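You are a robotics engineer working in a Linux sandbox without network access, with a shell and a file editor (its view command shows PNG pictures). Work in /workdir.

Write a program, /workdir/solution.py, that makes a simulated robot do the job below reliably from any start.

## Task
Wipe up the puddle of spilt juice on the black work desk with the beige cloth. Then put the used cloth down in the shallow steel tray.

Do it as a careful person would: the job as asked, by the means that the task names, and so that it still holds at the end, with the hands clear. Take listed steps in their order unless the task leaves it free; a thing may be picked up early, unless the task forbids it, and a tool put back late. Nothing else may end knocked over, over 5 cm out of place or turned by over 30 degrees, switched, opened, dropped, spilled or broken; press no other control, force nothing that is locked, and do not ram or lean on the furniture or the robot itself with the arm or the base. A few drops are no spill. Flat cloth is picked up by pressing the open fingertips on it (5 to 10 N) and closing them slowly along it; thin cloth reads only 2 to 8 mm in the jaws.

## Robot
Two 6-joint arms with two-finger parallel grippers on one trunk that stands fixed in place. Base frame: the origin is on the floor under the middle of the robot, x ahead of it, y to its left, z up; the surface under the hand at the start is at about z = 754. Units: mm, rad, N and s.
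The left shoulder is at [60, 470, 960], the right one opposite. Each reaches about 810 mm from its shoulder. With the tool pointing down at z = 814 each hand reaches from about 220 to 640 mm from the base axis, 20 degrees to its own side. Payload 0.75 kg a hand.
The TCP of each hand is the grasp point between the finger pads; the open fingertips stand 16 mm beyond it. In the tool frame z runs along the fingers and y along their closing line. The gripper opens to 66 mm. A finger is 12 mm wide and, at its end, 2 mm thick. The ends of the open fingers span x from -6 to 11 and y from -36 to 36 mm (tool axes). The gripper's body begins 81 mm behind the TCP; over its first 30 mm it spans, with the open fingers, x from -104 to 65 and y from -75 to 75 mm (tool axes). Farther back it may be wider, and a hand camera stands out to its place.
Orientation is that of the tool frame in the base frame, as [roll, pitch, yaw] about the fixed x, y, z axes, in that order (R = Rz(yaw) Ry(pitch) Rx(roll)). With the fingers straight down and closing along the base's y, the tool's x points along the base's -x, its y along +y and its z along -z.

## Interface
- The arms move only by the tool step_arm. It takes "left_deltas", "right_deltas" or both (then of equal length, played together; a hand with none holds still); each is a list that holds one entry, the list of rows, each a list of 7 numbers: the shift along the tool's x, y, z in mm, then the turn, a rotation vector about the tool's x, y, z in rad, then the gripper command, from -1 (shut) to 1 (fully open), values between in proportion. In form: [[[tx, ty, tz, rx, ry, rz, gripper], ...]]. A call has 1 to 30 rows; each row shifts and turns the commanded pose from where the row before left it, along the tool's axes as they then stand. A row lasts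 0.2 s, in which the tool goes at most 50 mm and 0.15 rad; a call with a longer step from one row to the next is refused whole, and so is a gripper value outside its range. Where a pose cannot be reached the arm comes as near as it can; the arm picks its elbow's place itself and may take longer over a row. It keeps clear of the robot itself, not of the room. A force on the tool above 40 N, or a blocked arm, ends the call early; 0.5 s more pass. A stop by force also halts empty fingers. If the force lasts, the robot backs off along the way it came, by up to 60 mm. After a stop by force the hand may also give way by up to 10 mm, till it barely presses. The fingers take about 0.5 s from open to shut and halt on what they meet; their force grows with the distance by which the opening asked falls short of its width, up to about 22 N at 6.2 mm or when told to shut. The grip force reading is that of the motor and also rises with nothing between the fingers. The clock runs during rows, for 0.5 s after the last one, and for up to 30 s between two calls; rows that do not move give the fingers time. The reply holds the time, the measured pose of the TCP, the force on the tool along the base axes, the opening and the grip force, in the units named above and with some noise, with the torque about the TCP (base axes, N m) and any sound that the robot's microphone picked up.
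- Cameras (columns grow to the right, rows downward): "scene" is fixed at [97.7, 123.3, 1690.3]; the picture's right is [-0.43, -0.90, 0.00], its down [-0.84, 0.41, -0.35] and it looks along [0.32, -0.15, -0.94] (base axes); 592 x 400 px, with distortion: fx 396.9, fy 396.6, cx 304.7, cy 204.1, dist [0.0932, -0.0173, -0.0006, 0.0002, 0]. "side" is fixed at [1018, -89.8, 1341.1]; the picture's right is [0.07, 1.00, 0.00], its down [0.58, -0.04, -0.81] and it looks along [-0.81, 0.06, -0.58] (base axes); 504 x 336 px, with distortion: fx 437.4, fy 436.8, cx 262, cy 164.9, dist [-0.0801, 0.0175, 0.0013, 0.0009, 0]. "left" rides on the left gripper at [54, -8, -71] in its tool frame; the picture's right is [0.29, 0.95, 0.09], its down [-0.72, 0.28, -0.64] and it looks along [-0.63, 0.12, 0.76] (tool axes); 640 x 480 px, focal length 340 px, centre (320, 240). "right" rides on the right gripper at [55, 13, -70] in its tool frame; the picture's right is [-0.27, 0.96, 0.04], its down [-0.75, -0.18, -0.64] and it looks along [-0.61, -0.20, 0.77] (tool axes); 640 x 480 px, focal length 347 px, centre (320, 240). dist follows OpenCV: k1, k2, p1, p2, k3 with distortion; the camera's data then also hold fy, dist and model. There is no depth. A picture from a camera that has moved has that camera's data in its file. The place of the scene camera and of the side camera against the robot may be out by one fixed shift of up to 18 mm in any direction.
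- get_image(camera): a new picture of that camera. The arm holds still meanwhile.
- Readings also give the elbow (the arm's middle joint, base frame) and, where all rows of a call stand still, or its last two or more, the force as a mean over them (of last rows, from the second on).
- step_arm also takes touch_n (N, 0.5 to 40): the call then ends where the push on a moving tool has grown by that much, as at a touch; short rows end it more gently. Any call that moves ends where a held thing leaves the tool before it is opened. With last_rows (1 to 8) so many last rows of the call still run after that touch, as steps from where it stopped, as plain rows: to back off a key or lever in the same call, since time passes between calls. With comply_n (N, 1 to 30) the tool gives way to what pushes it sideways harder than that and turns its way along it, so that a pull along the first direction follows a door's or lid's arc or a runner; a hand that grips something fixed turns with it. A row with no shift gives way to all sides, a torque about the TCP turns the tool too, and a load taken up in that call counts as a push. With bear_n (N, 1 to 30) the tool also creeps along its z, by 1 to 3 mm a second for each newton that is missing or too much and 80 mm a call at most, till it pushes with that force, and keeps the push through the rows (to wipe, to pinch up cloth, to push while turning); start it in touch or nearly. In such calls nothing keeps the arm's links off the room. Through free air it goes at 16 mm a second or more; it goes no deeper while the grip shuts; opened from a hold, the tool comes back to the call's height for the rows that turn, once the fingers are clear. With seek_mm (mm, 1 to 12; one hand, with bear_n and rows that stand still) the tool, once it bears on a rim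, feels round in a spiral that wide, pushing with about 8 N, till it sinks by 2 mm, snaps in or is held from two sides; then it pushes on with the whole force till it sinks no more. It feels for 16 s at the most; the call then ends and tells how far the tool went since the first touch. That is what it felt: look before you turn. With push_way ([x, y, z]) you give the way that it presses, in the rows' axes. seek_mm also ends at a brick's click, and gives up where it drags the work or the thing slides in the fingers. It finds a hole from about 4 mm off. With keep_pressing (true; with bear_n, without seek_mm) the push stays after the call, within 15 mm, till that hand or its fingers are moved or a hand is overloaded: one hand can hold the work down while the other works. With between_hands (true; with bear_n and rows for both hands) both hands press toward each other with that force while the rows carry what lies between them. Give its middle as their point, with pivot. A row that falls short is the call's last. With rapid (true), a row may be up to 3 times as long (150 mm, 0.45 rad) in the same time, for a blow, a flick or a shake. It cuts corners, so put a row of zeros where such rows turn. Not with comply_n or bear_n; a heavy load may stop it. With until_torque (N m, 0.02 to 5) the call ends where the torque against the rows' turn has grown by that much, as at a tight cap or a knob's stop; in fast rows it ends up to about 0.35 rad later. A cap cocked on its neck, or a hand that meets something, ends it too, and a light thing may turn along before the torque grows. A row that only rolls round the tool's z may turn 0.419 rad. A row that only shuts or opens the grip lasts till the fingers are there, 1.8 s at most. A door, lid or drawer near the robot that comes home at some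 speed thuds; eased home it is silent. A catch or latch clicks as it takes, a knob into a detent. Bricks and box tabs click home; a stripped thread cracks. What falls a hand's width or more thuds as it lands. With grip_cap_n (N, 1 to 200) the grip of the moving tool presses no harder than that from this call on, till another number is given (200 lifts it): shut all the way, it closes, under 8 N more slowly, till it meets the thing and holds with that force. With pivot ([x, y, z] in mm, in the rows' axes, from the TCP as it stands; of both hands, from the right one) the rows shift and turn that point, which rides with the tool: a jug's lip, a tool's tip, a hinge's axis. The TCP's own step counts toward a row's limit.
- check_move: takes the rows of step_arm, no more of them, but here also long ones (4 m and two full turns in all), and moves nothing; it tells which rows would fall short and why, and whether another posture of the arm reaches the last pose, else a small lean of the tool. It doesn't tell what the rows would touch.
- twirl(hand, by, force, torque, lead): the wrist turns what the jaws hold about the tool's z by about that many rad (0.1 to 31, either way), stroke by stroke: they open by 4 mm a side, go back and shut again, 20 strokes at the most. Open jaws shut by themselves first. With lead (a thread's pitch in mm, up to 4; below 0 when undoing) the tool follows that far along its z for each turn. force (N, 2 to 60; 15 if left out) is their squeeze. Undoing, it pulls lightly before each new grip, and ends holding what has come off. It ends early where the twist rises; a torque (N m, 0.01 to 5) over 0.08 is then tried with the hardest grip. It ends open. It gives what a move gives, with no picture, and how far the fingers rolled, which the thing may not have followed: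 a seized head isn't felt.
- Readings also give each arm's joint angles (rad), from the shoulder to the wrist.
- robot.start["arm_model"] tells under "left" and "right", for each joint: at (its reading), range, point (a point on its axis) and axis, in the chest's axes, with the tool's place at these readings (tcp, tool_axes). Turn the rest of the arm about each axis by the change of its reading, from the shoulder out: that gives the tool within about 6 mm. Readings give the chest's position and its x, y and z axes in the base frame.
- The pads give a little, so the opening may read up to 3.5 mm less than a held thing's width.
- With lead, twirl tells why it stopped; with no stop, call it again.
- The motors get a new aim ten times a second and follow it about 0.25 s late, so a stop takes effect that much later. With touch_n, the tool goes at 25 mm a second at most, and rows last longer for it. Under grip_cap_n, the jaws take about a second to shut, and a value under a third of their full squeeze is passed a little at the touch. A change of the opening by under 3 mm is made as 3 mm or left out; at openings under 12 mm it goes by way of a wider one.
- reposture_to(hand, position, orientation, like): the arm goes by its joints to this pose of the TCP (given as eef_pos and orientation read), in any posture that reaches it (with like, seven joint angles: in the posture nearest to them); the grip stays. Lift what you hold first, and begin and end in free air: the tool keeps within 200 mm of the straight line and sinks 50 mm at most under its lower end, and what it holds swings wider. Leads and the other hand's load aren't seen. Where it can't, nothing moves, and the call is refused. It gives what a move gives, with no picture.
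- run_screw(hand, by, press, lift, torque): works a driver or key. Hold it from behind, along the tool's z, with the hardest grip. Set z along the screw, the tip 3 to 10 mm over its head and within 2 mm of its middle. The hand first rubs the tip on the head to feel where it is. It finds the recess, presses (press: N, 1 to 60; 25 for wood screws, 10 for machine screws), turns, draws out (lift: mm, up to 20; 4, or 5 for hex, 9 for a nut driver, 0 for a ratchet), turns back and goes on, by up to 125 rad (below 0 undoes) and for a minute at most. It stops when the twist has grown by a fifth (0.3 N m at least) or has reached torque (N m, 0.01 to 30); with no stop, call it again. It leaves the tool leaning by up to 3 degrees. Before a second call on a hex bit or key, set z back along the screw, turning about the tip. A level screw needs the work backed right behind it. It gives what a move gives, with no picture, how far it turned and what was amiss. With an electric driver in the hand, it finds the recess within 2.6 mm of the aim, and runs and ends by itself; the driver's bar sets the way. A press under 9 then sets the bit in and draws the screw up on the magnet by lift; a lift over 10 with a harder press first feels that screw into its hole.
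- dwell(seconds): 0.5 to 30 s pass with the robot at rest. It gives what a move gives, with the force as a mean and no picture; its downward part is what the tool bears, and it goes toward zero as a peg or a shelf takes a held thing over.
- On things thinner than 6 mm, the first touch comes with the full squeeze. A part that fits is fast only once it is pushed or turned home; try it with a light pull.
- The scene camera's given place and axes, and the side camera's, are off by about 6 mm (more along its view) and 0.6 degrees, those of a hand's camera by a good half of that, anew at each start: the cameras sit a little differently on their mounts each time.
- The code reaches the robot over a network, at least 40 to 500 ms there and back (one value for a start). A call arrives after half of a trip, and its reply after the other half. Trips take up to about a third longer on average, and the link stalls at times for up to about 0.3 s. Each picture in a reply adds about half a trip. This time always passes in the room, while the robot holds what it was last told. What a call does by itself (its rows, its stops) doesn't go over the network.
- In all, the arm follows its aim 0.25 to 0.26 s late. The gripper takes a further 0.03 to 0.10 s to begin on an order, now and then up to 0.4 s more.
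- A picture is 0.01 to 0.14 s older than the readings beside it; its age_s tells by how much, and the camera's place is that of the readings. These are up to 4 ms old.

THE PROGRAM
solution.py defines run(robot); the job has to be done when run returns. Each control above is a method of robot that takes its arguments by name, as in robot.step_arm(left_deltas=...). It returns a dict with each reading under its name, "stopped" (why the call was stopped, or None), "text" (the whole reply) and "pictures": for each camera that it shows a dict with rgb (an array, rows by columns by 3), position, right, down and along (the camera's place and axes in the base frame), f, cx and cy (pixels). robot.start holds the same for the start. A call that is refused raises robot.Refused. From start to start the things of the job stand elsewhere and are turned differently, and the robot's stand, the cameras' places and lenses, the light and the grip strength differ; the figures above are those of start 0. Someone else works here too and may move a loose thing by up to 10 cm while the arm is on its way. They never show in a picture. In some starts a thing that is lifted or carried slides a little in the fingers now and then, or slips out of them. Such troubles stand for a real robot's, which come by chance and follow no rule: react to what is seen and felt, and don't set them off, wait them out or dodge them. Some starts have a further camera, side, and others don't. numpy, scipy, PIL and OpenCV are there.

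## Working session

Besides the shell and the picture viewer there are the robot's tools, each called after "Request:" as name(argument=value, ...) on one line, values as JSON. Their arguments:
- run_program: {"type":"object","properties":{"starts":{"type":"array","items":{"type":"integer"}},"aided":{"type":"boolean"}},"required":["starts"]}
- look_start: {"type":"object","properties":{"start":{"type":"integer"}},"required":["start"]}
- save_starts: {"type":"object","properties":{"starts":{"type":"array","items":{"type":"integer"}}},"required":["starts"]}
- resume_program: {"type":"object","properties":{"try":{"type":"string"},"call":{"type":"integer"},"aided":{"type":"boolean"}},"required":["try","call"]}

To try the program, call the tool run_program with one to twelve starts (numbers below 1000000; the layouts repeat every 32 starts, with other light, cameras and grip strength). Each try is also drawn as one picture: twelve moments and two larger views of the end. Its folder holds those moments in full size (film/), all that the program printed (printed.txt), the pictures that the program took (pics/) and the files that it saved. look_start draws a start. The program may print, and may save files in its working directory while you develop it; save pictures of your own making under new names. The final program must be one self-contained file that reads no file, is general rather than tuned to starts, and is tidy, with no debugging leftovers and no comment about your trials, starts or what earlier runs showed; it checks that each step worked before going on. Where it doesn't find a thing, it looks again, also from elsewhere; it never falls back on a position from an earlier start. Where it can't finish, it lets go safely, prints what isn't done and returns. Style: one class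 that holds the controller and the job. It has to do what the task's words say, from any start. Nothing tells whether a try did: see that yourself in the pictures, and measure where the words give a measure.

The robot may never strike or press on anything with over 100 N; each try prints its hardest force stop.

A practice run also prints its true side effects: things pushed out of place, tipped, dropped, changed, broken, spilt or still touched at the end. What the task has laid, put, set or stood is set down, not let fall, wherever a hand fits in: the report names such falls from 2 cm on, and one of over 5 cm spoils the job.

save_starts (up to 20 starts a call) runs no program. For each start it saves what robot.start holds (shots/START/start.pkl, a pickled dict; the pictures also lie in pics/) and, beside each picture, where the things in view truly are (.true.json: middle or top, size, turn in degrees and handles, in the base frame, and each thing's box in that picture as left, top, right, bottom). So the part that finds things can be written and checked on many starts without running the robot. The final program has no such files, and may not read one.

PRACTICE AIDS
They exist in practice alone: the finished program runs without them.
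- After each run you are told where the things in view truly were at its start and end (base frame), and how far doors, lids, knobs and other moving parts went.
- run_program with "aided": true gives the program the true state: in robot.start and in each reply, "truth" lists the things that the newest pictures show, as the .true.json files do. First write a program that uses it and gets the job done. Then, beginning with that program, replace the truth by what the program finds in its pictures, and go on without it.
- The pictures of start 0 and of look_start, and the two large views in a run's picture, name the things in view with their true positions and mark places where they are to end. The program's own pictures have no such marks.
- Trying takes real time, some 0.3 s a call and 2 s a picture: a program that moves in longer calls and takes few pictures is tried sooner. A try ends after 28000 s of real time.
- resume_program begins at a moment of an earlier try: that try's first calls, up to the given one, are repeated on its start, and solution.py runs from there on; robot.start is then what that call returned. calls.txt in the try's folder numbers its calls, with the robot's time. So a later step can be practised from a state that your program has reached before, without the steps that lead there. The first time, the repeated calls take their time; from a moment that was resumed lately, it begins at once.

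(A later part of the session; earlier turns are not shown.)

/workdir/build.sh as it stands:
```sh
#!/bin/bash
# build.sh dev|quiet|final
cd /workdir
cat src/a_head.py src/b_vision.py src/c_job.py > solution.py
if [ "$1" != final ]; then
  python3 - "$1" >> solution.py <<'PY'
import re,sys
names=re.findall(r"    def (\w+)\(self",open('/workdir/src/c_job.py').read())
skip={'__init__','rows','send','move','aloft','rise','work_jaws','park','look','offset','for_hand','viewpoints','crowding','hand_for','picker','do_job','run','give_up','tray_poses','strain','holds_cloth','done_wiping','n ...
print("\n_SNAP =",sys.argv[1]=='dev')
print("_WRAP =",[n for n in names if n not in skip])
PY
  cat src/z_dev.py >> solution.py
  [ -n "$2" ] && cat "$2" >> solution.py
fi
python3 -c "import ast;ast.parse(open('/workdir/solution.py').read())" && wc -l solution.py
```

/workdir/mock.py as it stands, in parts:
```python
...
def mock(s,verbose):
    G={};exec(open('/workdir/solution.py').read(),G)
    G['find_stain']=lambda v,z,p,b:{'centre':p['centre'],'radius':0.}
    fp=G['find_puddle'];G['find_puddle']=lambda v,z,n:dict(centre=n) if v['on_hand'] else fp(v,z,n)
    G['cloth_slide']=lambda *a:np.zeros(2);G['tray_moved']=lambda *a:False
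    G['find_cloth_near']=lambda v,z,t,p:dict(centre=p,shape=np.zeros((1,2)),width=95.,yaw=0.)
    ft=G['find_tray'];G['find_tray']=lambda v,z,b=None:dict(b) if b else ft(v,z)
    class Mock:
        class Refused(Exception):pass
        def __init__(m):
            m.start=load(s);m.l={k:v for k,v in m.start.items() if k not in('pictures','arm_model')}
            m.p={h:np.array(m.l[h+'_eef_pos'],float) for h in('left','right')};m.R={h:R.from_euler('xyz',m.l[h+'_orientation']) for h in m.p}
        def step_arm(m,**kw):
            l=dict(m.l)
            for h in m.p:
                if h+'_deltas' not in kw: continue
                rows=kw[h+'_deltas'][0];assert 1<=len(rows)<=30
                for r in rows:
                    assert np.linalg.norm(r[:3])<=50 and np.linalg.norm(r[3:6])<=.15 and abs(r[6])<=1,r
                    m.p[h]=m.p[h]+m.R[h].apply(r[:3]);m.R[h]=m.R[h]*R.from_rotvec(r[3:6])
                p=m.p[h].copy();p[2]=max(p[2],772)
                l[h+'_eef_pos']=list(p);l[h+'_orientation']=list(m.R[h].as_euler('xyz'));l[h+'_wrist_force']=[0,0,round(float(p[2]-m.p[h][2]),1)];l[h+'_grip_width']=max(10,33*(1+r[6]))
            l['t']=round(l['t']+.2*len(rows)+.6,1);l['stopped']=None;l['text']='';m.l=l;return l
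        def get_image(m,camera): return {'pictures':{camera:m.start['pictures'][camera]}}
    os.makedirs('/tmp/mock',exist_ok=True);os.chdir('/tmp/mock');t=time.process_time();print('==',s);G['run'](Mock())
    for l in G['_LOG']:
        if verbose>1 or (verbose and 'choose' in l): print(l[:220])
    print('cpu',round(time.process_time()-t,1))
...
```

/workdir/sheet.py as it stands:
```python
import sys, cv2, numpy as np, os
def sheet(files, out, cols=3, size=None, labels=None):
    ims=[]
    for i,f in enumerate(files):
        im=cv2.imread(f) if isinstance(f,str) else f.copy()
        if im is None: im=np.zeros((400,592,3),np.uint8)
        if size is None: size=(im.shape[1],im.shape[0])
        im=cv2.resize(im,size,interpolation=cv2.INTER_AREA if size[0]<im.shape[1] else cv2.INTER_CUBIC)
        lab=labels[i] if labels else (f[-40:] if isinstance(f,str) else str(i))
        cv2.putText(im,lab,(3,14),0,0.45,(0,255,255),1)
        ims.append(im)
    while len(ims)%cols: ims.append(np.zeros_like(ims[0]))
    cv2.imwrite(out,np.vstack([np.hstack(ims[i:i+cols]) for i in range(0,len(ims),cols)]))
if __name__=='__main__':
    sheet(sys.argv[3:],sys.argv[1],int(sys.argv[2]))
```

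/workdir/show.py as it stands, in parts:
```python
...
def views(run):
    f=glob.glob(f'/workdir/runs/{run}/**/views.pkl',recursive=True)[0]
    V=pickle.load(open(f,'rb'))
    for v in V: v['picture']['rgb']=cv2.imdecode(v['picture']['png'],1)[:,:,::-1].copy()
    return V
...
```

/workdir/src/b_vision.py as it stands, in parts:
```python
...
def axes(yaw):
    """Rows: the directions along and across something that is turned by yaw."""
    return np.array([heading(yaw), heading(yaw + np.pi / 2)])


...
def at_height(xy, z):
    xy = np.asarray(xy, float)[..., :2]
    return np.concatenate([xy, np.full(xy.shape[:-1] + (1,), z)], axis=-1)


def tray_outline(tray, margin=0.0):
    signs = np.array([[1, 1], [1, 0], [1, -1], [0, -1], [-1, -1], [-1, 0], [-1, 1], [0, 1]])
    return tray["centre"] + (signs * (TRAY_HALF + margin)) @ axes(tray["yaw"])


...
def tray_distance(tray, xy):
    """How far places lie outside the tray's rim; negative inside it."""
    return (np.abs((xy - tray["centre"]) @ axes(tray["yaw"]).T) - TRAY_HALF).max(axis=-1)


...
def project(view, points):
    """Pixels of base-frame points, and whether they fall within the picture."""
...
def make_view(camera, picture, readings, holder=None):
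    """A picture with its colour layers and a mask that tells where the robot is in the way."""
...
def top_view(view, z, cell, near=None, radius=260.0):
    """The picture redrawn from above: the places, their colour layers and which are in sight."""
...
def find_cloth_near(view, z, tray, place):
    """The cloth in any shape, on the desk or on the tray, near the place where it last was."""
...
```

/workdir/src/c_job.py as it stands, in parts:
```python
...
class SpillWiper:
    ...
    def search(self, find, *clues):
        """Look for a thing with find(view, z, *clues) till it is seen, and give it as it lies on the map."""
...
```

```bash
cd /workdir && sed -n 420,440p src/c_job.py; cat src/z_dev.py src/y_faults.py faults.py show.py lib.py t14.py | cut -c1-220; ls runs | tail -30; ls
```

```text
            print(f"The hands stay where they are, because {trouble}.")

    def run(self):
        try:
            self.do_job()
        except (RuntimeError, self.robot.Refused) as trouble:
            print(f"Stopping, because {trouble}.")
            self.give_up()
        print("The juice is wiped up." if self.clean else "Not done: wiping up all of the juice.")
        print("The cloth lies in the tray." if self.in_tray else "Not done: putting the cloth in the tray.")


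def run(robot):
    SpillWiper(robot).run()


# ================================================================ development only
import pickle as _pickle, time as _time, traceback as _tb
np.set_printoptions(precision=2, suppress=True, linewidth=200)
_LOG = []
def _log(*a): _LOG.append(" ".join(str(x) for x in a))
def _short(r):
    if isinstance(r, dict) and 'rgb' in r: return '<view>'
    if isinstance(r, dict): return {k: (np.round(v, 2).tolist() if not isinstance(v, (bool, np.bool_)) else bool(v)) for k, v in r.items() if np.size(v) < 8}
    if isinstance(r, np.ndarray): return r.round(2).tolist() if r.size < 8 else f"<{r.shape}>"
    return "<f>" if callable(r) else r

class _Spy:
    def __init__(s, robot):
        s.r = robot; s.start = robot.start; s.Refused = robot.Refused; s.n = 0; s.job = None; s.truth = None
    def step_arm(s, **kw):
        l = s.r.step_arm(**kw); s.n += 1
        for h in SHOULDER:
            if h + "_deltas" in kw:
                p = read_pose(l, h); e = p - s.job.aim[h]
                _log(f"    #{s.n} t={l['t']} {h[0]} {p[:3].round(1).tolist()} {np.degrees(p[3:]).round().tolist()} e={e[:3].round(1).tolist()} F={l[h+'_wrist_force']} w={l[h+'_grip_width']}" + (f" STOP {l['stopped']}" if
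        if l["stopped"] or "sound" in l or "short" in l["text"]: _log("      ", l["text"][:400].replace("\n", " | "), l.get("sound"))
        return l
    def get_image(s, camera):
        r = s.r.get_image(camera=camera); s.n += 1
        s.truth = r.get("truth")
        return r

class _Dev(SpillWiper):
    views = []; stack = []
    def look(self, camera):
        v = SpillWiper.look(self, camera)
        tag = f"{self.robot.n:03d}_{camera}_{'-'.join(self.stack)}"
        tr = {t["name"]: t for t in self.robot.truth or [] if "centre" in t and ("cloth" in t["name"] or "tray" in t["name"])}
        _log(f"    #{self.robot.n} look {camera}", *[f"{k[-5:]}={t['centre']}" + (f" top={t['top_z']} c={np.array(t['corners']).astype(int).tolist()} open={t.get('lies_open')}" if 'corners' in t else f" yaw={t['yaw']}") 
        d = {k: x for k, x in v.items() if k not in ("layers", "hidden", "rgb")}
        d["png"] = cv2.imencode(".png", v["rgb"][:, :, ::-1])[1]
        self.views.append(dict(tag=tag, camera=camera, picture=d, readings={k: x for k, x in self.readings.items() if k.startswith(("left", "right", "t"))and k != "text"},
                               holder=self.holder, truth=tr, desk=self.desk, tray=self.tray, puddle=self.puddle, cloth=self.cloth or getattr(self, "_cloth", None), ties=list(self.ties.values()), cloth_place=self.cloth_pl
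        return v
    def snap(self, *cams):
        for c in cams:
            if c in SHOULDER or c in self.fixed_cameras:
                self.stack.append("snap"); self.look(c); self.stack.pop()

def _wrap(name):
    f = getattr(SpillWiper, name)
    def g(self, *a, **k):
        self.stack.append(name)
        if name in ("survey", "pick_up", "wipe", "lay_down", "put_in_tray"): _log(f"{name} t={self.readings['t']} cpu={_time.process_time():.1f}")
        if name == "pick_up" and self.cloth: self._cloth = self.cloth
        try:
            r = f(self, *a, **k)
            if name == "check_tray": _log("  share", np.mean(tray_distance(self.tray, self.cloth["centre"] + self.cloth["shape"]) < 0).round(2), (axes(self.tray["yaw"]) @ (self.cloth["centre"] - self.tray["centre"])).rou
            if name == "locate" and a[0] == "cloth": self._cloth = r
            if _SNAP:
                if name == "travel" and self.holder and "stand_aside" not in self.stack: self.snap("side", *((self.holder, "scene") if "put_in_tray" in self.stack else ()))
                if name == "stand_aside" and "wipe" in self.stack and self.holder: self.snap("side", self.holder)
                if name == "descend" and "let_go" in self.stack: self.snap("side")
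                if name == "press": self.snap("side")
                if name in ("put_in_tray", "lay_down"): self.snap("side")
        finally: self.stack.pop()
        if name not in ("travel", "descend", "close_look", "lower", "press", "stand_aside", "let_go"):
            _log(f"  {name}", *[_short(x) for x in a], "->", _short(r), *([f"ties={[(t[0][0], t[2].round(1).tolist()) for t in self.ties.values()]} desk={self.desk:.1f}"] if name in ("survey", "pick_up") else []))
        return r
    setattr(_Dev, name, g)
for _n in _WRAP: _wrap(_n)
def _wrapf(name):
    f = globals()[name]
    def g(*a):
        r = f(*a); _log(f"  {name} ->", _short(r)); return r
    globals()[name] = g
for _n in ("find_stain", "cloth_slide", "tray_moved"): _wrapf(_n)

def run(robot):
    spy = _Spy(robot); job = spy.job = _Dev(spy)
    try: job.run()
    except Exception: print(_tb.format_exc())
    finally:
        open("log.txt", "w").write("\n".join(_LOG) + "\n")
        _pickle.dump(job.views, open("views.pkl", "wb"))
        print("t", job.readings["t"], "steps", [l.split()[0] for l in _LOG if l[0] != " "])


# ---- injected faults, chosen by the start's left hand position
_KEYS = KEYS_HERE
_run0 = run
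def run(robot):
    p = np.array(robot.start["left_eef_pos"] + robot.start["right_eef_pos"]) if isinstance(robot.start["left_eef_pos"], list) else np.append(robot.start["left_eef_pos"], robot.start["right_eef_pos"])
    c = np.array(robot.start["pictures"]["scene"]["position"])
    key, faults = min(_KEYS, key=lambda k: np.linalg.norm(np.array(k[0]) - c))
    faults = dict(faults) if np.linalg.norm(np.array(key) - c) < 2 else {}
    print("faults", faults)
    step0, pick0, let0, put0 = _Spy.step_arm, _Dev.pick_up, _Dev.let_go, _Dev.put_in_tray
    def step(s, **kw):
        j = s.job
        for f, where in (("slip_carry", ["wipe", "lower", "travel"]), ("slip_tray", ["put_in_tray", "travel"]), ("slip_wipe", ["wipe"]), ("slip_lift", ["pick_up"]), ("slip_aside", ["wipe", "stand_aside", "travel"])):
            if f in faults and j.holder and j.stack == where and j.holder + "_deltas" in kw:
                rows = np.array(kw[j.holder + "_deltas"][0])
                if f == "slip_aside" and j.readings[j.holder + "_eef_pos"][2] < j.desk + 80: continue
                n = max(1, min(22, int(len(rows) * faults.pop(f))))
                extra = np.zeros((8, 7)); extra[:, 6] = [0, 0, 0, 0, -1, -1, -1, -1]
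                _log("  FAULT", f)
                return step0(s, **{j.holder + "_deltas": [np.vstack([rows[:n], extra]).tolist()]})
        return step0(s, **kw)
    def pick(self):
        if "cloth" in faults and self.cloth is not None:
            self.cloth["centre"] = self.cloth["centre"] + faults.pop("cloth"); _log("  FAULT cloth")
        return pick0(self)
    def let(self, pose):
        if "place" in faults and "put_in_tray" in self.stack:
            pose = shifted(pose, *faults.pop("place")); _log("  FAULT place"); self.travel(self.holder, pose)
            r = let0(self, pose); self.cloth_place = self.tray["centre"]; return r
        return let0(self, pose)
    _Spy.step_arm, _Dev.pick_up, _Dev.let_go = step, pick, let
    _run0(robot)
import sys
from lib import load
F=eval(sys.argv[1])
K=[(list(map(float,load(s)['pictures']['scene']['position'])),f) for s,f in F.items()]
open('/tmp/faults.py','w').write(open('src/y_faults.py').read().replace('KEYS_HERE',repr(K)))
"""show.py pattern cols run... : sheet of the saved views whose tag matches"""
import sys,pickle,re,cv2,numpy as np,glob
from sheet import sheet
from lib import project
def views(run):
    f=glob.glob(f'/workdir/runs/{run}/**/views.pkl',recursive=True)[0]
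    V=pickle.load(open(f,'rb'))
    for v in V: v['picture']['rgb']=cv2.imdecode(v['picture']['png'],1)[:,:,::-1].copy()
    return V
def crop(v,half=190,at=None):
    p=v['picture'];im=p['rgb'][:,:,::-1]
    if v['camera'] in('left','right'): return im.copy()
    if at is None:
        at=v['truth']['beige cloth']['centre'] if 'beige cloth' in v['truth'] else v['readings'][v['holder']+'_eef_pos'] if v['holder'] else [*v['tray']['centre'],770] if v['tray'] else None
    if at is None: return im.copy()
    u=project(p,at);k=p['f']*half/((np.array(at)-p['position'])@p['along'])/200
    return cv2.warpAffine(im,np.array([[k,0,u[0]-200*k],[0,k,u[1]-150*k]]),(400,300),flags=cv2.INTER_CUBIC|cv2.WARP_INVERSE_MAP)
if __name__=='__main__':
    ims=[];labs=[];cols=int(sys.argv[2])
    for run in sys.argv[3:]:
        for v in views(run):
            if re.search(sys.argv[1],v['tag']): ims.append(crop(v));labs.append(run.split('start')[1]+' '+v['tag'].replace('-snap',''))
    w=min(480,1800//cols);sheet(ims[:40],'view/a.png',cols,(w,w*3//4),labs)
import json,pickle,glob,numpy as np
def load(s): return pickle.load(open(f'/workdir/shots/{s}/start.pkl','rb'))
def truth(s):
    th={}
    for f in glob.glob(f'/workdir/shots/{s}/pics/*.true.json'):
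        for t in json.load(open(f))['things']:
            if 'centre' in t: th[t['name']]=t
    return th
import cv2
def project(p,P):
    d=np.asarray(P,float)-p['position']
    z=d@p['along']; x=d@p['right']/z; y=d@p['down']/z
    if p.get('dist') is not None:
        k1,k2,p1,p2,k3=p['dist']; r=x*x+y*y; g=1+k1*r+k2*r*r+k3*r**3
        x,y=x*g+2*p1*x*y+p2*(r+2*x*x),y*g+p1*(r+2*y*y)+2*p2*x*y
    return np.stack([p['f']*x+p['cx'],p.get('fy',p['f'])*y+p['cy']],-1)
def trayrect(t,z=None,size=(160,100)):
    a=np.radians(t['yaw']);u=np.array([np.cos(a),np.sin(a)]);v=np.array([-u[1],u[0]])
    return np.array([[*(np.array(t['centre'][:2])+u*i*size[0]/2+v*j*size[1]/2),t['foot_top_z'][1] if z is None else z] for i,j in((1,1),(1,-1),(-1,-1),(-1,1))])
def loadpic(f):
    p=json.load(open(f[:-4]+'.json'))
    for k in('position','right','down','along','dist'):
        if k in p:p[k]=np.array(p[k],float)
    p['rgb']=cv2.imread(f)[:,:,::-1].copy(); return p
import sys,re
from show import views,crop
exec(open('tv.py').read().split("if __name__")[0])
ims=[];labs=[];SS=[]
for run in sys.argv[1:]:
    VV=views(run)
    V=[V for V in VV if re.search('scene_put_in_tray(-check_tray)?$',V['tag'])][-1]
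    v=make_view('scene',V['picture'],V['readings']);t=V['tray']
    g,l,seen=top_view(v,775.,2.,t['centre'],160)
    c=find_cloth_near(v,750.,t,t['centre'])
    P=to_plane(v,project(v,at_height(c['centre']+c['shape'],775.))[0],775.)
    L=(P-t['centre'])@axes(t['yaw']).T
    S=np.array([(L@heading(a)).max() for a in np.radians(np.arange(0,360,15))]);SS.append(S)
    T=V['truth']
    print(run,sum('lay_down' in x['tag'] for x in VV)>0,S[::2].round().astype(int),round(c['score'],2),T.get('beige cloth',{}).get('size'))
SS=np.array(SS)
for a in range(7):
    q=np.concatenate([SS[:,i%24] for i in (a,12-a,12+a,24-a)]);print(a*15,q.mean().round(),q.std().round(),q.max().round(), 'tray',round(79*np.cos(np.radians(a*15))+49*np.sin(np.radians(a*15))))
o=[]
for s in sorted(int(s) for s in os.listdir('shots')):
    th=truth(s)
    if 'steel tool tray' in th:
        t=th['steel tool tray'];x=trayrect(t)[:,0].min()
        if x<215 and abs(t['centre'][1])<700:o.append((round(x),s,round(t['centre'][0]),round(t['centre'][1]),round((t['yaw']+90)%180-90)))
print(sorted(o))
003_start0
004_start0
005_start0
006_start1
009_start13
009_start20
009_start5
009_start8
010_start10
010_start114
010_start116
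010_start136
010_start14
010_start21
010_start23
010_start27
010_start3
010_start72
011_start1
011_start114
011_start117
011_start125
011_start135
011_start2
011_start22
011_start30
011_start5
011_start6
011_start9
base_exp.py
build.sh
faults.py
lib.py
mock.py
pics
res.pkl
runs
sheet.py
shots
show.py
solution.py
src
start0
t10.py
t11.py
t12.py
t13.py
t14.py
t3.py
t4.py
t5.py
t6.py
t7.py
t8.py
t9.py
tv.py
tv2.py
view
```

```bash
cd /workdir && python3 show.py 'scene_put_in_tray-check_tray$|side_put_in_tray-snap' 4 011_start5 011_start9 011_start125 011_start117 011_start114 011_start1 011_start2 011_start6 2>&1 | tail -3
```

```text
(no output)
```

View /workdir/view/a.png

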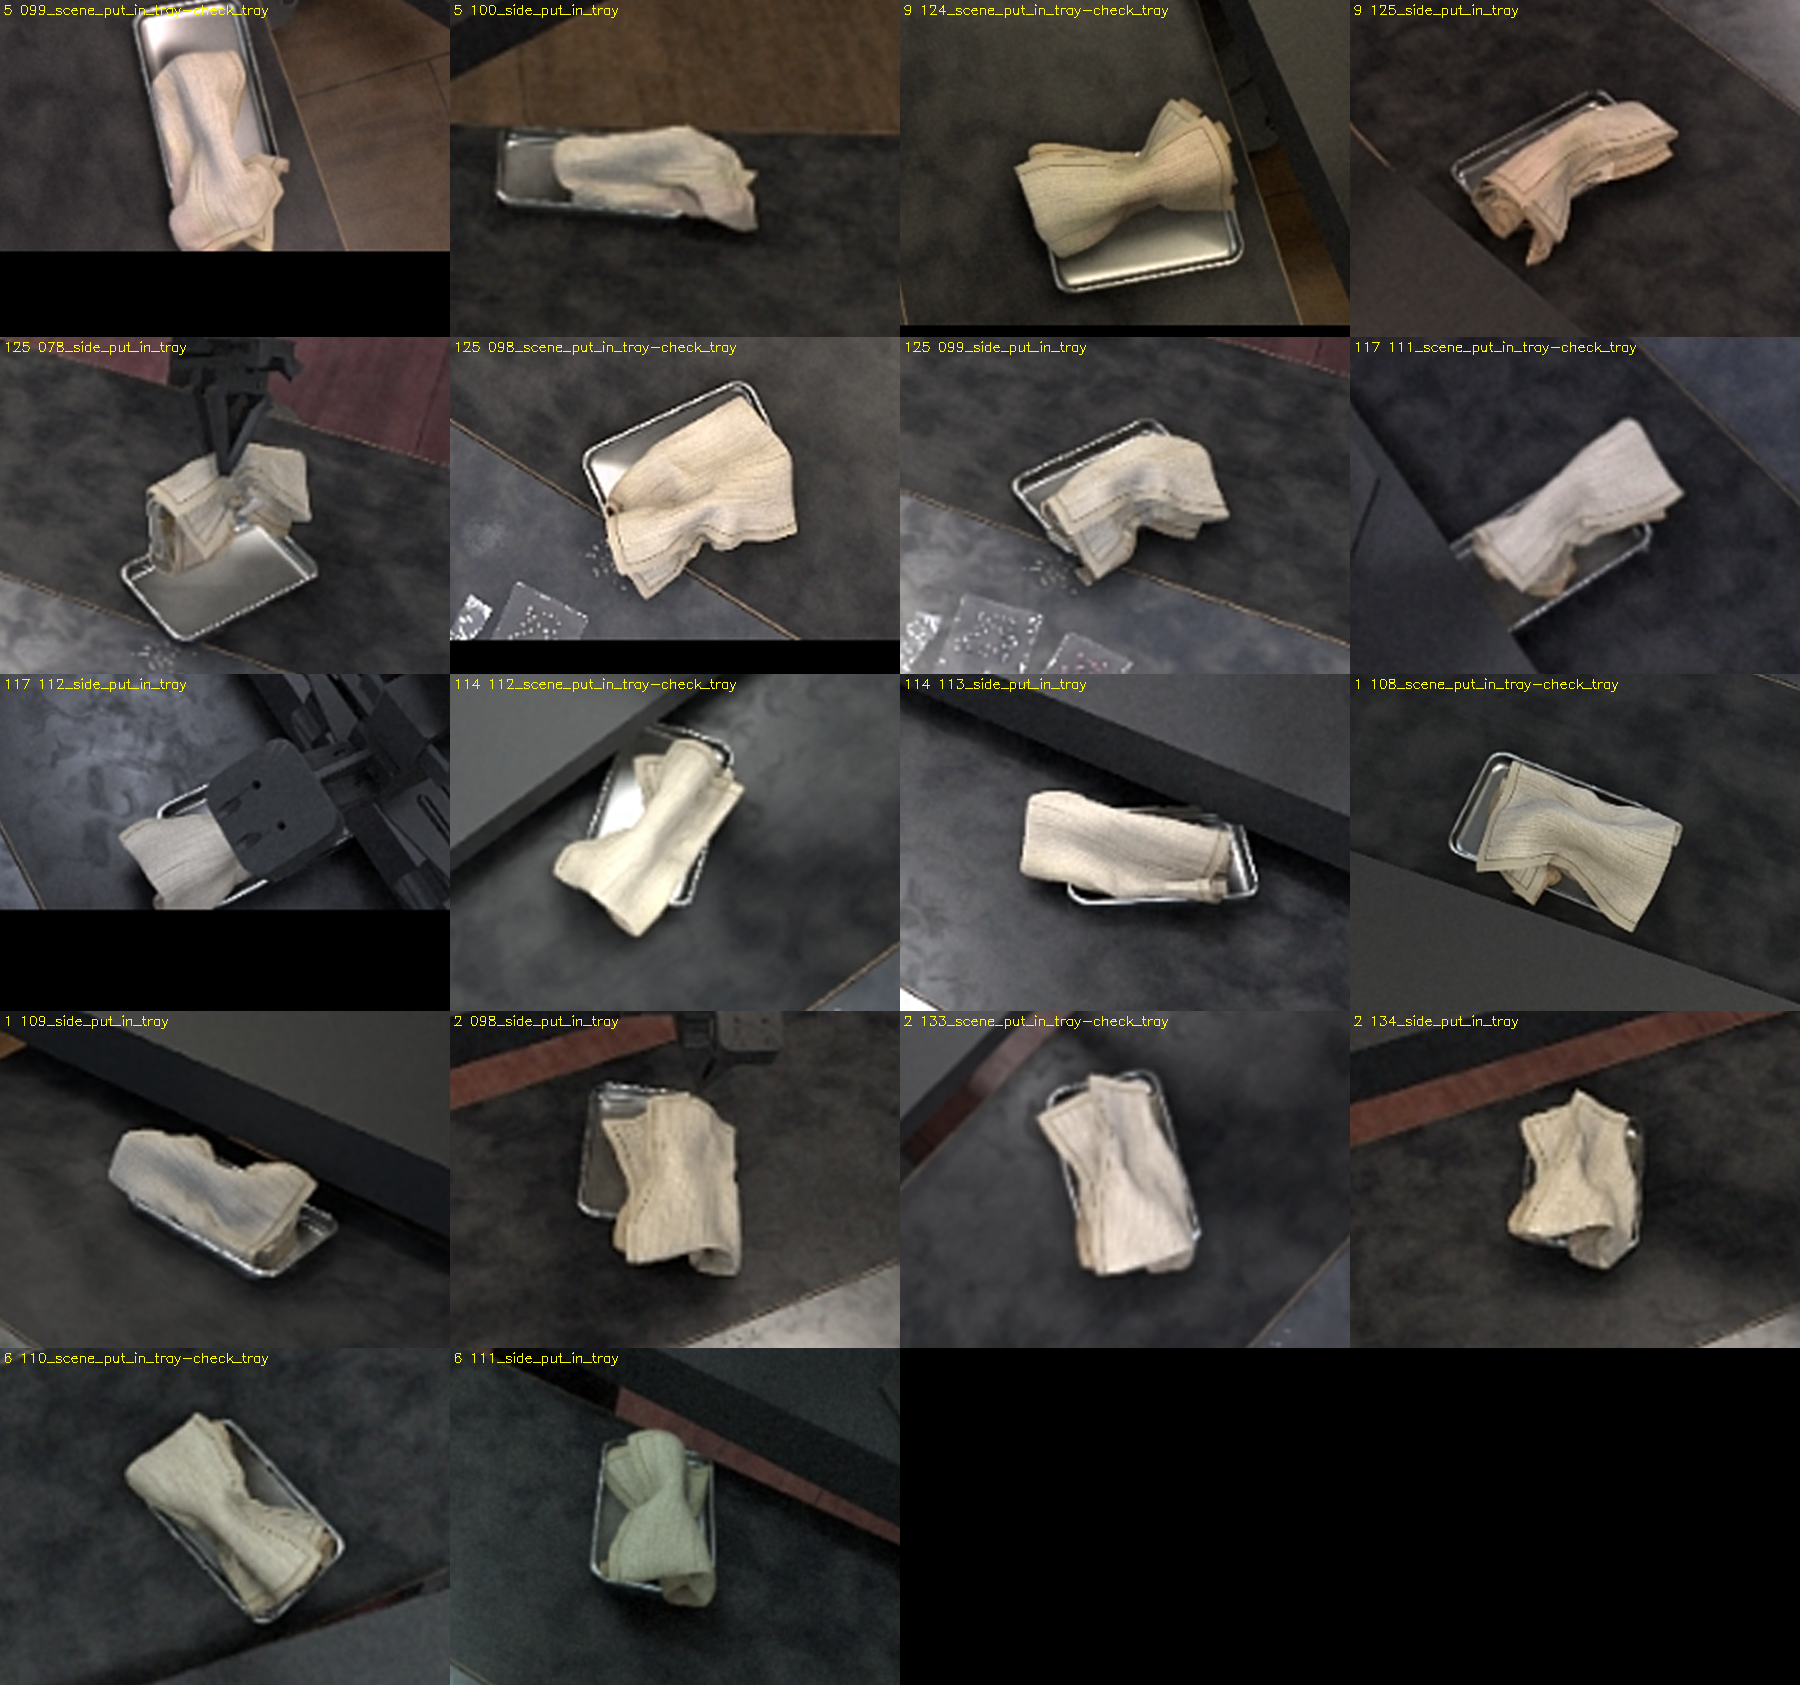

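```bash
cd /workdir && cat tv.py | head -20 | cut -c1-200; cat > t15.py <<'E'
import sys,re
from show import views,crop
exec(open('tv.py').read().split("if __name__")[0])
from sheet import sheet
ims=[];labs=[]
for run in sys.argv[1:]:
    VV=views(run)
    W=[V for V in VV if re.search('scene_put_in_tray-check_tray$',V['tag'])] or [V for V in VV if re.search('scene_put_in_tray$',V['tag'])][-1:]
    for V in W:
        v=make_view('scene',V['picture'],V['readings']);t=V['tray']
        g,l,seen=top_view(v,772.,1.,t['centre'],150)
        px,_=project(v,at_height(g,772.))
        im=cv2.remap(v['rgb'][:,:,::-1],px.astype(np.float32),None,cv2.INTER_CUBIC).copy()
        cp=V.get('cloth_place'); cp=t['centre'] if cp is None else cp
        c=find_cloth_near(v,750.,t,cp)
        P=c['centre']+c['shape']
        m=np.zeros(seen.shape,np.uint8);I=np.clip(np.round(P-g[0,0]).astype(int),0,299);m[I[:,0],I[:,1]]=1;m=cv2.dilate(m,np.ones((3,3),np.uint8))
        cv2.drawContours(im,cv2.findContours(m,0,1)[0],-1,(0,0,255),1)
        cv2.polylines(im,[np.round(tray_outline(t)-g[0,0]).astype(np.int32)[:,::-1]],True,(0,255,0),1)
        d=tray_distance(t,P)
        T=V['truth'];tc=T.get('beige cloth');tt=T.get('steel tool tray') or [x['truth']['steel tool tray'] for x in VV if 'steel tool tray' in x['truth']][-1]
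        off=axes(t['yaw'])@(np.array(tc['centre'][:2])-tt['centre'][:2]) if tc else np.zeros(2)
        L=(P-t['centre'])@axes(t['yaw']).T
        print(run,'true',off.round(),'meas',L.mean(0).round(),'aim',(axes(t['yaw'])@(cp-t['centre'])).round(),'area',len(P)*6.25,'out',(d>0).sum()*6.25,'out10',(d>10).sum()*6.25,'moment',(L[d>0].sum(0)*6.25/15000).round(),'share',(d<0).mean().round(2))
        ims.append(im);labs.append(run)
sheet(ims,'view/b.png',6,(300,300),labs)
E
./build.sh final; python3 t15.py $(ls runs | grep -E '^01[01]')
```

```text
import os,time,sys
from lib import load,truth,trayrect
from sheet import sheet
exec(open('src/a_head.py').read()+open('src/b_vision.py').read())
def draw(v,z,t,c,p):
    im=v['rgb'][:,:,::-1].copy()
    cv2.drawContours(im,cv2.findContours(v['hidden'],1,1)[0],-1,(255,0,0),1)
    P=lambda q,z,v=v:project(v,at_height(q,z))[0].round().astype(np.int32)
    if t: cv2.polylines(im,[P(tray_outline(t),t['z'],turned(v,t['tilt']))],True,(0,255,0),1)
    if c: cv2.polylines(im,[cv2.convexHull(P(c['centre']+c['shape'],z+8))],True,(255,0,255),1)
    if p: cv2.polylines(im,[P(p['centre']+p['radius']*heading(np.linspace(0,6.28,20)),z)],True,(255,255,0),1)
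    return im
if __name__=='__main__':
    cam=sys.argv[1]
    S=sorted(int(s) for s in os.listdir('shots')) if len(sys.argv)<3 else [int(a) for a in sys.argv[2:]]
    ims=[];labs=[];T=np.zeros(4)
    for s in S:
        d=load(s);th=truth(s)
        if cam not in d['pictures']: continue
        t0=time.process_time();v=make_view(cam,d['pictures'][cam],d)
1058 solution.py
010_start10 true [-2. -0.] meas [ 1. -3.] aim [ 0. -0.] area 16625.0 out 1993.75 out10 143.75 moment [ 0. -3.] share 0.88
010_start114 true [ 5. -8.] meas [ 3. -4.] aim [ 0. -0.] area 14800.0 out 1350.0 out10 81.25 moment [ 1. -1.] share 0.91
010_start116 true [ 1. -3.] meas [ 3. -3.] aim [ 3. -0.] area 17693.75 out 2587.5 out10 418.75 moment [ 3. -4.] share 0.85
010_start136 true [ 3. -7.] meas [-2. -1.] aim [19. -6.] area 15256.25 out 887.5 out10 12.5 moment [-2. -1.] share 0.94
010_start14 true [-6.  5.] meas [-4.  2.] aim [ 4. -3.] area 18762.5 out 3350.0 out10 700.0 moment [-5.  2.] share 0.82
010_start21 true [ 5. -2.] meas [18. -1.] aim [0. 0.] area 16443.75 out 2525.0 out10 906.25 moment [13. -0.] share 0.85
010_start23 true [-0. -4.] meas [ 0. -2.] aim [0. 0.] area 15912.5 out 875.0 out10 0.0 moment [-1. -1.] share 0.95
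010_start27 true [-4.  6.] meas [-2.  2.] aim [-0. -0.] area 16612.5 out 1537.5 out10 81.25 moment [-2.  2.] share 0.91
010_start3 true [-3. -7.] meas [-3. -6.] aim [ -0. -12.] area 17068.75 out 2318.75 out10 556.25 moment [-3. -6.] share 0.86
010_start72 true [ 3. -0.] meas [-3. -0.] aim [1. 0.] area 17125.0 out 1956.25 out10 87.5 moment [-2. -1.] share 0.89
011_start1 true [22. -1.] meas [13. -4.] aim [-1.  3.] area 18262.5 out 3425.0 out10 1575.0 moment [15. -4.] share 0.81
011_start114 true [27.  4.] meas [22.  2.] aim [25. 15.] area 15950.0 out 3562.5 out10 1787.5 moment [15. -1.] share 0.78
011_start117 true [34.  7.] meas [33.  4.] aim [33. -2.] area 19200.0 out 5906.25 out10 4012.5 moment [36.  5.] share 0.69
011_start125 true [ 6. 25.] meas [ 0. 12.] aim [0. 0.] area 21431.25 out 5975.0 out10 2643.75 moment [ 1. 17.] share 0.72
011_start135 true [-0. -2.] meas [-1. -0.] aim [-0. -2.] area 18681.25 out 3231.25 out10 350.0 moment [-1. -0.] share 0.83
011_start2 true [13. -2.] meas [ 8. -5.] aim [-0. -1.] area 16387.5 out 1981.25 out10 306.25 moment [ 6. -3.] share 0.88
011_start22 true [-4.  4.] meas [-2.  3.] aim [-0.  1.] area 18781.25 out 3375.0 out10 612.5 moment [-2.  4.] share 0.82
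011_start30 true [1. 3.] meas [-0. -1.] aim [-1.  2.] area 16587.5 out 1262.5 out10 62.5 moment [-0. -1.] share 0.92
011_start5 true [-54.   9.] meas [-27.   4.] aim [0. 0.] area 17918.75 out 4531.25 out10 3518.75 moment [-31.   2.] share 0.75
011_start6 true [-8. -4.] meas [-9.  1.] aim [-0. -0.] area 17293.75 out 2231.25 out10 812.5 moment [-9. -0.] share 0.87
011_start9 true [  2. -29.] meas [ -1. -14.] aim [0. 0.] area 20125.0 out 5368.75 out10 2468.75 moment [ -2. -18.] share 0.73
```

View /workdir/view/b.png

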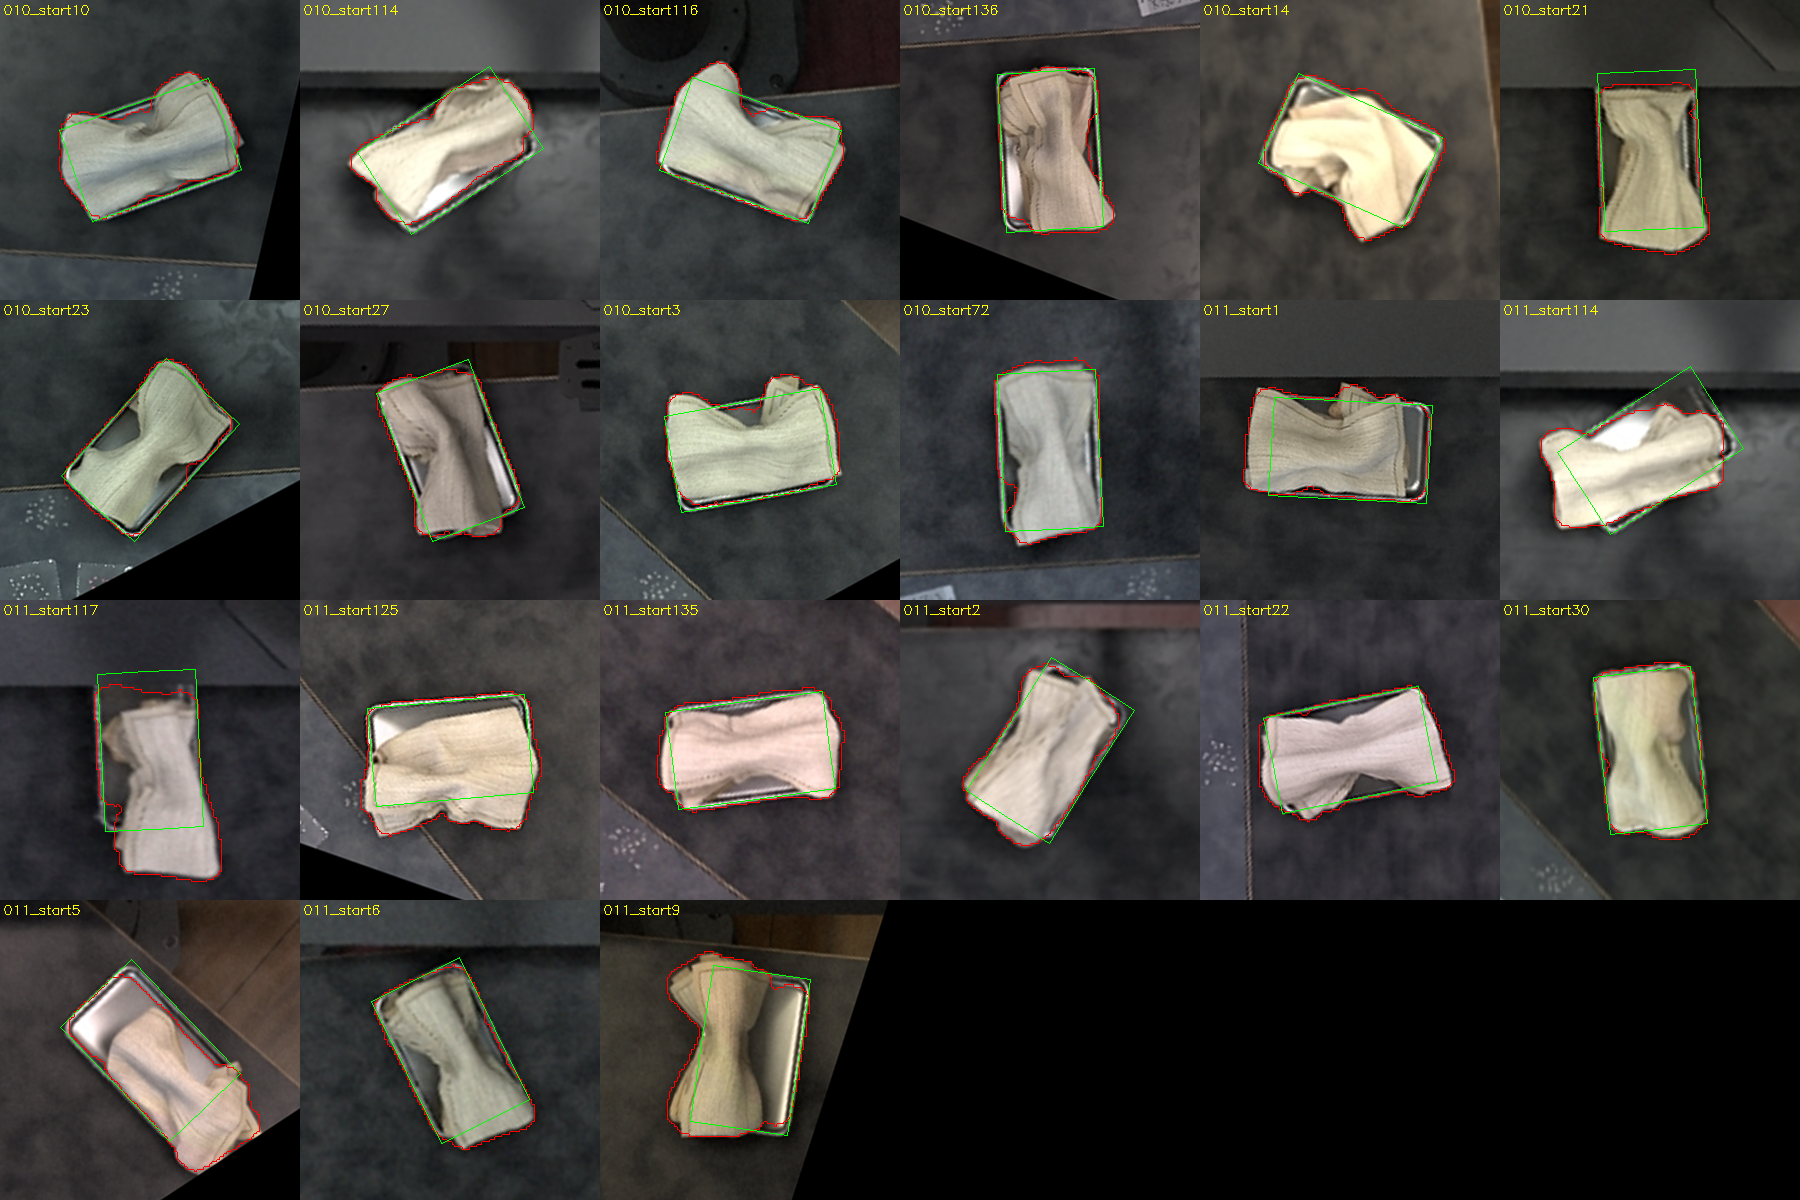

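```bash
cd /workdir && for r in $(ls runs | grep -E '^011'); do echo "== $r"; f=$(find runs/$r -name log.txt); grep -E "cloth_slide|tray_moved|FAULT|survey ->|find_stain" $f | sed -e 's/  */ /g' -e "s/'centre': //" -e "s/'radius': //" | tr '\n' ';' | cut -c1-600; echo; done
```

```text
== 011_start1
 survey -> None ties=[('r', [-14.1, -35.6]), ('r', [-11.4, -10.9])] desk=765.0; cloth_slide -> [-5.0, 15.0]; FAULT slip_lift; cloth_slide -> [-5.0, 20.0]; find_stain -> {[359.13, -178.23], 9.52}; find_stain -> {[357.88, -161.98], 0.0}; tray_moved -> False; tray_moved -> False;

== 011_start114
 survey -> None ties=[('l', [13.5, 10.4]), ('r', [21.8, -0.3])] desk=753.4; cloth_slide -> [0.0, 0.0]; find_stain -> {[308.1, -78.52], 0.0}; find_stain -> {[308.1, -78.52], 0.0}; cloth_slide -> [-10.0, 0.0]; tray_moved -> False; tray_moved -> False;

== 011_start117
 survey -> None ties=[('l', [2.5, 2.5]), ('r', [7.8, -2.2])] desk=753.9; cloth_slide -> [5.0, 0.0]; find_stain -> {[362.29, -65.54], 0.0}; find_stain -> {[362.29, -65.54], 0.0}; cloth_slide -> [0.0, 0.0]; tray_moved -> False; tray_moved -> False;

== 011_start125
 survey -> None ties=[('r', [-2.9, -37.0]), ('r', [6.5, -17.2])] desk=760.8; cloth_slide -> [0.0, 10.0]; find_stain -> {[472.78, -674.35], 65.83}; find_stain -> {[492.59, -664.45], 0.0}; tray_moved -> True; tray_moved -> True; FAULT place; tray_moved -> False;

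== 011_start135
 survey -> None ties=[('r', [15.4, 8.7]), ('r', [13.8, 19.6])] desk=755.0; FAULT cloth; cloth_slide -> [35.0, -50.0]; cloth_slide -> [5.0, -10.0]; FAULT slip_aside; cloth_slide -> [5.0, 15.0]; find_stain -> {[492.91, -731.24], 0.0}; find_stain -> {[492.91, -731.24], 0.0}; tray_moved -> False; tray_moved -> False;

== 011_start2
 survey -> None ties=[('l', [0.2, -0.8]), ('r', [1.4, -1.8])] desk=738.5; cloth_slide -> [5.0, -5.0]; find_stain -> {[394.74, -106.04], 0.0}; find_stain -> {[394.74, -106.04], 0.0}; cloth_slide -> [-5.0, -25.0]; FAULT slip_tray; cloth_slide -> [0.0, 0.0]; tray_moved -> False; tray_moved -> False;

== 011_start22
 survey -> None ties=[('r', [-20.0, 0.9]), ('r', [-15.7, 7.0])] desk=755.9; cloth_slide -> [0.0, 5.0]; find_stain -> {[190.63, -842.35], 28.87}; find_stain -> {[174.84, -846.62], 0.0}; FAULT slip_tray; cloth_slide -> [5.0, 5.0]; tray_moved -> False; tray_moved -> False;

== 011_start30
 survey -> None ties=[('r', [-1.2, 4.7]), ('r', [-8.5, 0.3])] desk=762.9; cloth_slide -> [0.0, 0.0]; FAULT slip_carry; cloth_slide -> [5.0, 10.0]; find_stain -> {[297.81, -843.95], 0.0}; find_stain -> {[297.81, -843.95], 0.0}; tray_moved -> False; tray_moved -> False;

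== 011_start5
 survey -> None ties=[('r', [5.7, 14.2]), ('r', [2.3, 13.2])] desk=758.4; cloth_slide -> [0.0, -5.0]; find_stain -> {[205.2, -307.19], 10.31}; find_stain -> {[217.7, -279.69], 0.0}; tray_moved -> False; FAULT place; tray_moved -> False;

== 011_start6
 survey -> None ties=[('l', [3.5, 11.0]), ('r', [8.6, 7.5])] desk=738.5; cloth_slide -> [20.0, -10.0]; find_stain -> {[398.02, -56.38], 44.4}; find_stain -> {[395.21, -38.28], 0.0}; cloth_slide -> [-10.0, -5.0]; tray_moved -> False; tray_moved -> False;

== 011_start9
 survey -> None ties=[('l', [-3.5, -13.1]), ('r', [5.3, 5.3])] desk=744.5; FAULT cloth; cloth_slide -> [80.0, 0.0]; cloth_slide -> [10.0, -10.0]; find_stain -> {[367.25, -129.07], 23.05}; find_stain -> {[362.25, -129.07], 0.0}; cloth_slide -> [-10.0, 0.0]; tray_moved -> False; FAULT place; tray_moved -> False;
```

```bash
cd /workdir && f=$(find runs/011_start1 -name log.txt); grep -n -A32 FAULT $f | cut -c1-210 | head -60
```

```text
46:  FAULT slip_lift
47-    #33 t=47.5 r [548.0, -287.5, 845.1] [0.0, -1.0, -2.0] e=[-4.0, -0.7, -52.9] F=[1.8, 1.4, -7.7] w=0.0
48-  pick_up -> None ties=[('r', [-14.1, -35.6]), ('r', [-11.4, -10.9])] desk=753.0
49-pick_up t=47.5 cpu=3.0
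50-    #34 t=48.9 r [547.3, -287.8, 894.6] [0.0, -1.0, -2.0] e=[-0.7, -0.3, -3.4] F=[-1.2, -1.0, -9.4] w=0.0
51-    #35 t=51.4 r [282.3, -471.7, 1023.8] [0.0, 1.0, 2.0] e=[2.3, -1.7, 3.8] F=[11.5, 2.0, 3.9] w=65.8
52-    #36 look scene cloth=[547.0, -291.0, 760.0] top=778.0 c=[[633, -358, 759], [629, -201, 760], [466, -227, 762], [466, -357, 755]] open=0.26
53-  locate cloth <f> {'centre': [268.72, -12.96], 'yaw': -1.62, 'z': 767.0, 'tilt': [-0.0, -0.0, 0.0], 'score': 1.39} [557.92, -270.88] -> {'centre': [549.1, -284.38], 'width': 151.97, 'yaw': 0.08, 'score': 2.
54-  choose right <(25920, 6)> <(25920,)> pinch the cloth -> [537.9, -301.58, 775.0, 0.08, 0.0, 0.0]
55-    #37 t=54.4 r [537.2, -304.6, 915.3] [5.0, 1.0, 2.0] e=[-0.7, -3.0, 17.3] F=[-17.7, -7.2, -3.1] w=65.8
56-    #38 t=55.6 r [543.2, -302.3, 892.5] [5.0, 1.0, 2.0] e=[5.3, -0.7, 22.5] F=[4.1, 2.0, 5.8] w=65.8
57-    #39 t=57.4 r [538.4, -300.5, 846.2] [5.0, -0.0, -0.0] e=[5.8, 0.4, 21.2] F=[-3.5, -1.9, 3.9] w=65.8
58-    #40 look right cloth=[547.0, -291.0, 760.0] top=778.0 c=[[633, -358, 759], [629, -201, 760], [466, -227, 762], [466, -357, 755]] open=0.26  tray=[262.0, -15.0, 761.0] yaw=87.0
59-  cloth_slide -> [-5.0, 20.0]
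60-    #41 t=58.9 r [543.0, -299.9, 840.6] [5.0, 1.0, 2.0] e=[5.1, 1.7, 15.6] F=[9.8, 3.9, 3.0] w=65.8
61-    #42 t=60.7 r [541.2, -300.6, 805.9] [5.0, 0.0, 1.0] e=[8.4, 2.7, 21.5] F=[3.9, 1.6, 5.2] w=65.8
62-    #43 t=61.7 r [541.2, -300.7, 800.8] [5.0, 0.0, 1.0] e=[8.4, 2.6, 21.4] F=[2.2, 1.0, 4.9] w=65.8
63-    #44 t=62.6 r [541.4, -300.5, 795.5] [5.0, 0.0, 1.0] e=[8.6, 2.8, 21.2] F=[4.6, 1.4, 5.5] w=65.8
64-    #45 t=63.5 r [541.9, -300.5, 791.4] [5.0, 0.0, 1.0] e=[9.1, 2.8, 22.1] F=[3.7, 1.4, 4.7] w=65.8
65-    #46 t=64.5 r [541.3, -300.6, 785.9] [5.0, 0.0, 1.0] e=[8.5, 2.7, 21.6] F=[2.4, 0.8, 5.3] w=65.8
66-    #47 t=65.5 r [542.0, -300.4, 780.8] [5.0, 0.0, 1.0] e=[9.2, 2.9, 21.5] F=[5.0, 1.3, 4.5] w=65.8
67-    #48 t=66.4 r [542.3, -300.3, 776.9] [5.0, 0.0, 1.0] e=[9.5, 3.0, 22.7] F=[3.3, -0.1, 5.3] w=65.8
68-    #49 t=67.4 r [543.1, -300.1, 774.9] [5.0, 0.0, 1.0] e=[10.3, 3.2, 25.7] F=[-0.6, -0.9, 8.9] w=65.8
69-    #50 t=68.3 r [544.6, -299.5, 774.3] [5.0, 1.0, 2.0] e=[11.8, 3.8, 30.1] F=[-5.7, -1.5, 15.2] w=65.8
70-    #51 t=69.3 r [545.8, -299.4, 773.9] [5.0, 1.0, 2.0] e=[13.0, 3.9, 34.7] F=[-9.6, -4.1, 18.3] w=65.8
71-    #52 look side cloth=[551.0, -290.0, 760.0] top=778.0 c=[[636, -358, 759], [632, -200, 760], [469, -226, 762], [470, -357, 756]] open=0.26  tray=[262.0, -15.0, 761.0] yaw=87.0
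72-    #53 t=73.8 r [547.9, -298.6, 774.0] [5.0, 0.0, 3.0] e=[15.1, 4.7, 34.8] F=[-4.3, -1.8, 17.9] w=12.0
73-    #54 t=76.1 r [530.9, -304.5, 894.5] [5.0, -1.0, -1.0] e=[-1.9, -1.2, -3.5] F=[-1.9, -1.3, -8.5] w=11.0
74-  pick_up -> None ties=[('r', [-14.1, -35.6]), ('r', [-11.4, -10.9])] desk=753.0
75-wipe t=76.1 cpu=3.5
76-    #55 look scene cloth=[534.0, -300.0, 868.0] top=911.0 c=[[602, -334, 834], [598, -251, 804], [455, -262, 858], [456, -335, 883]] open=0.12  tray=[262.0, -15.0, 761.0] yaw=87.0
77-  choose right <(8928, 6)> <(8928,)> wipe -> [345.96, -181.09, 775.0, 2.3, 0.0, 0.0]
78-    #56 t=81.9 r [390.0, -146.3, 898.5] [131.0, -1.0, -1.0] e=[3.0, -1.9, 0.5] F=[13.4, 11.5, -2.3] w=10.8
```

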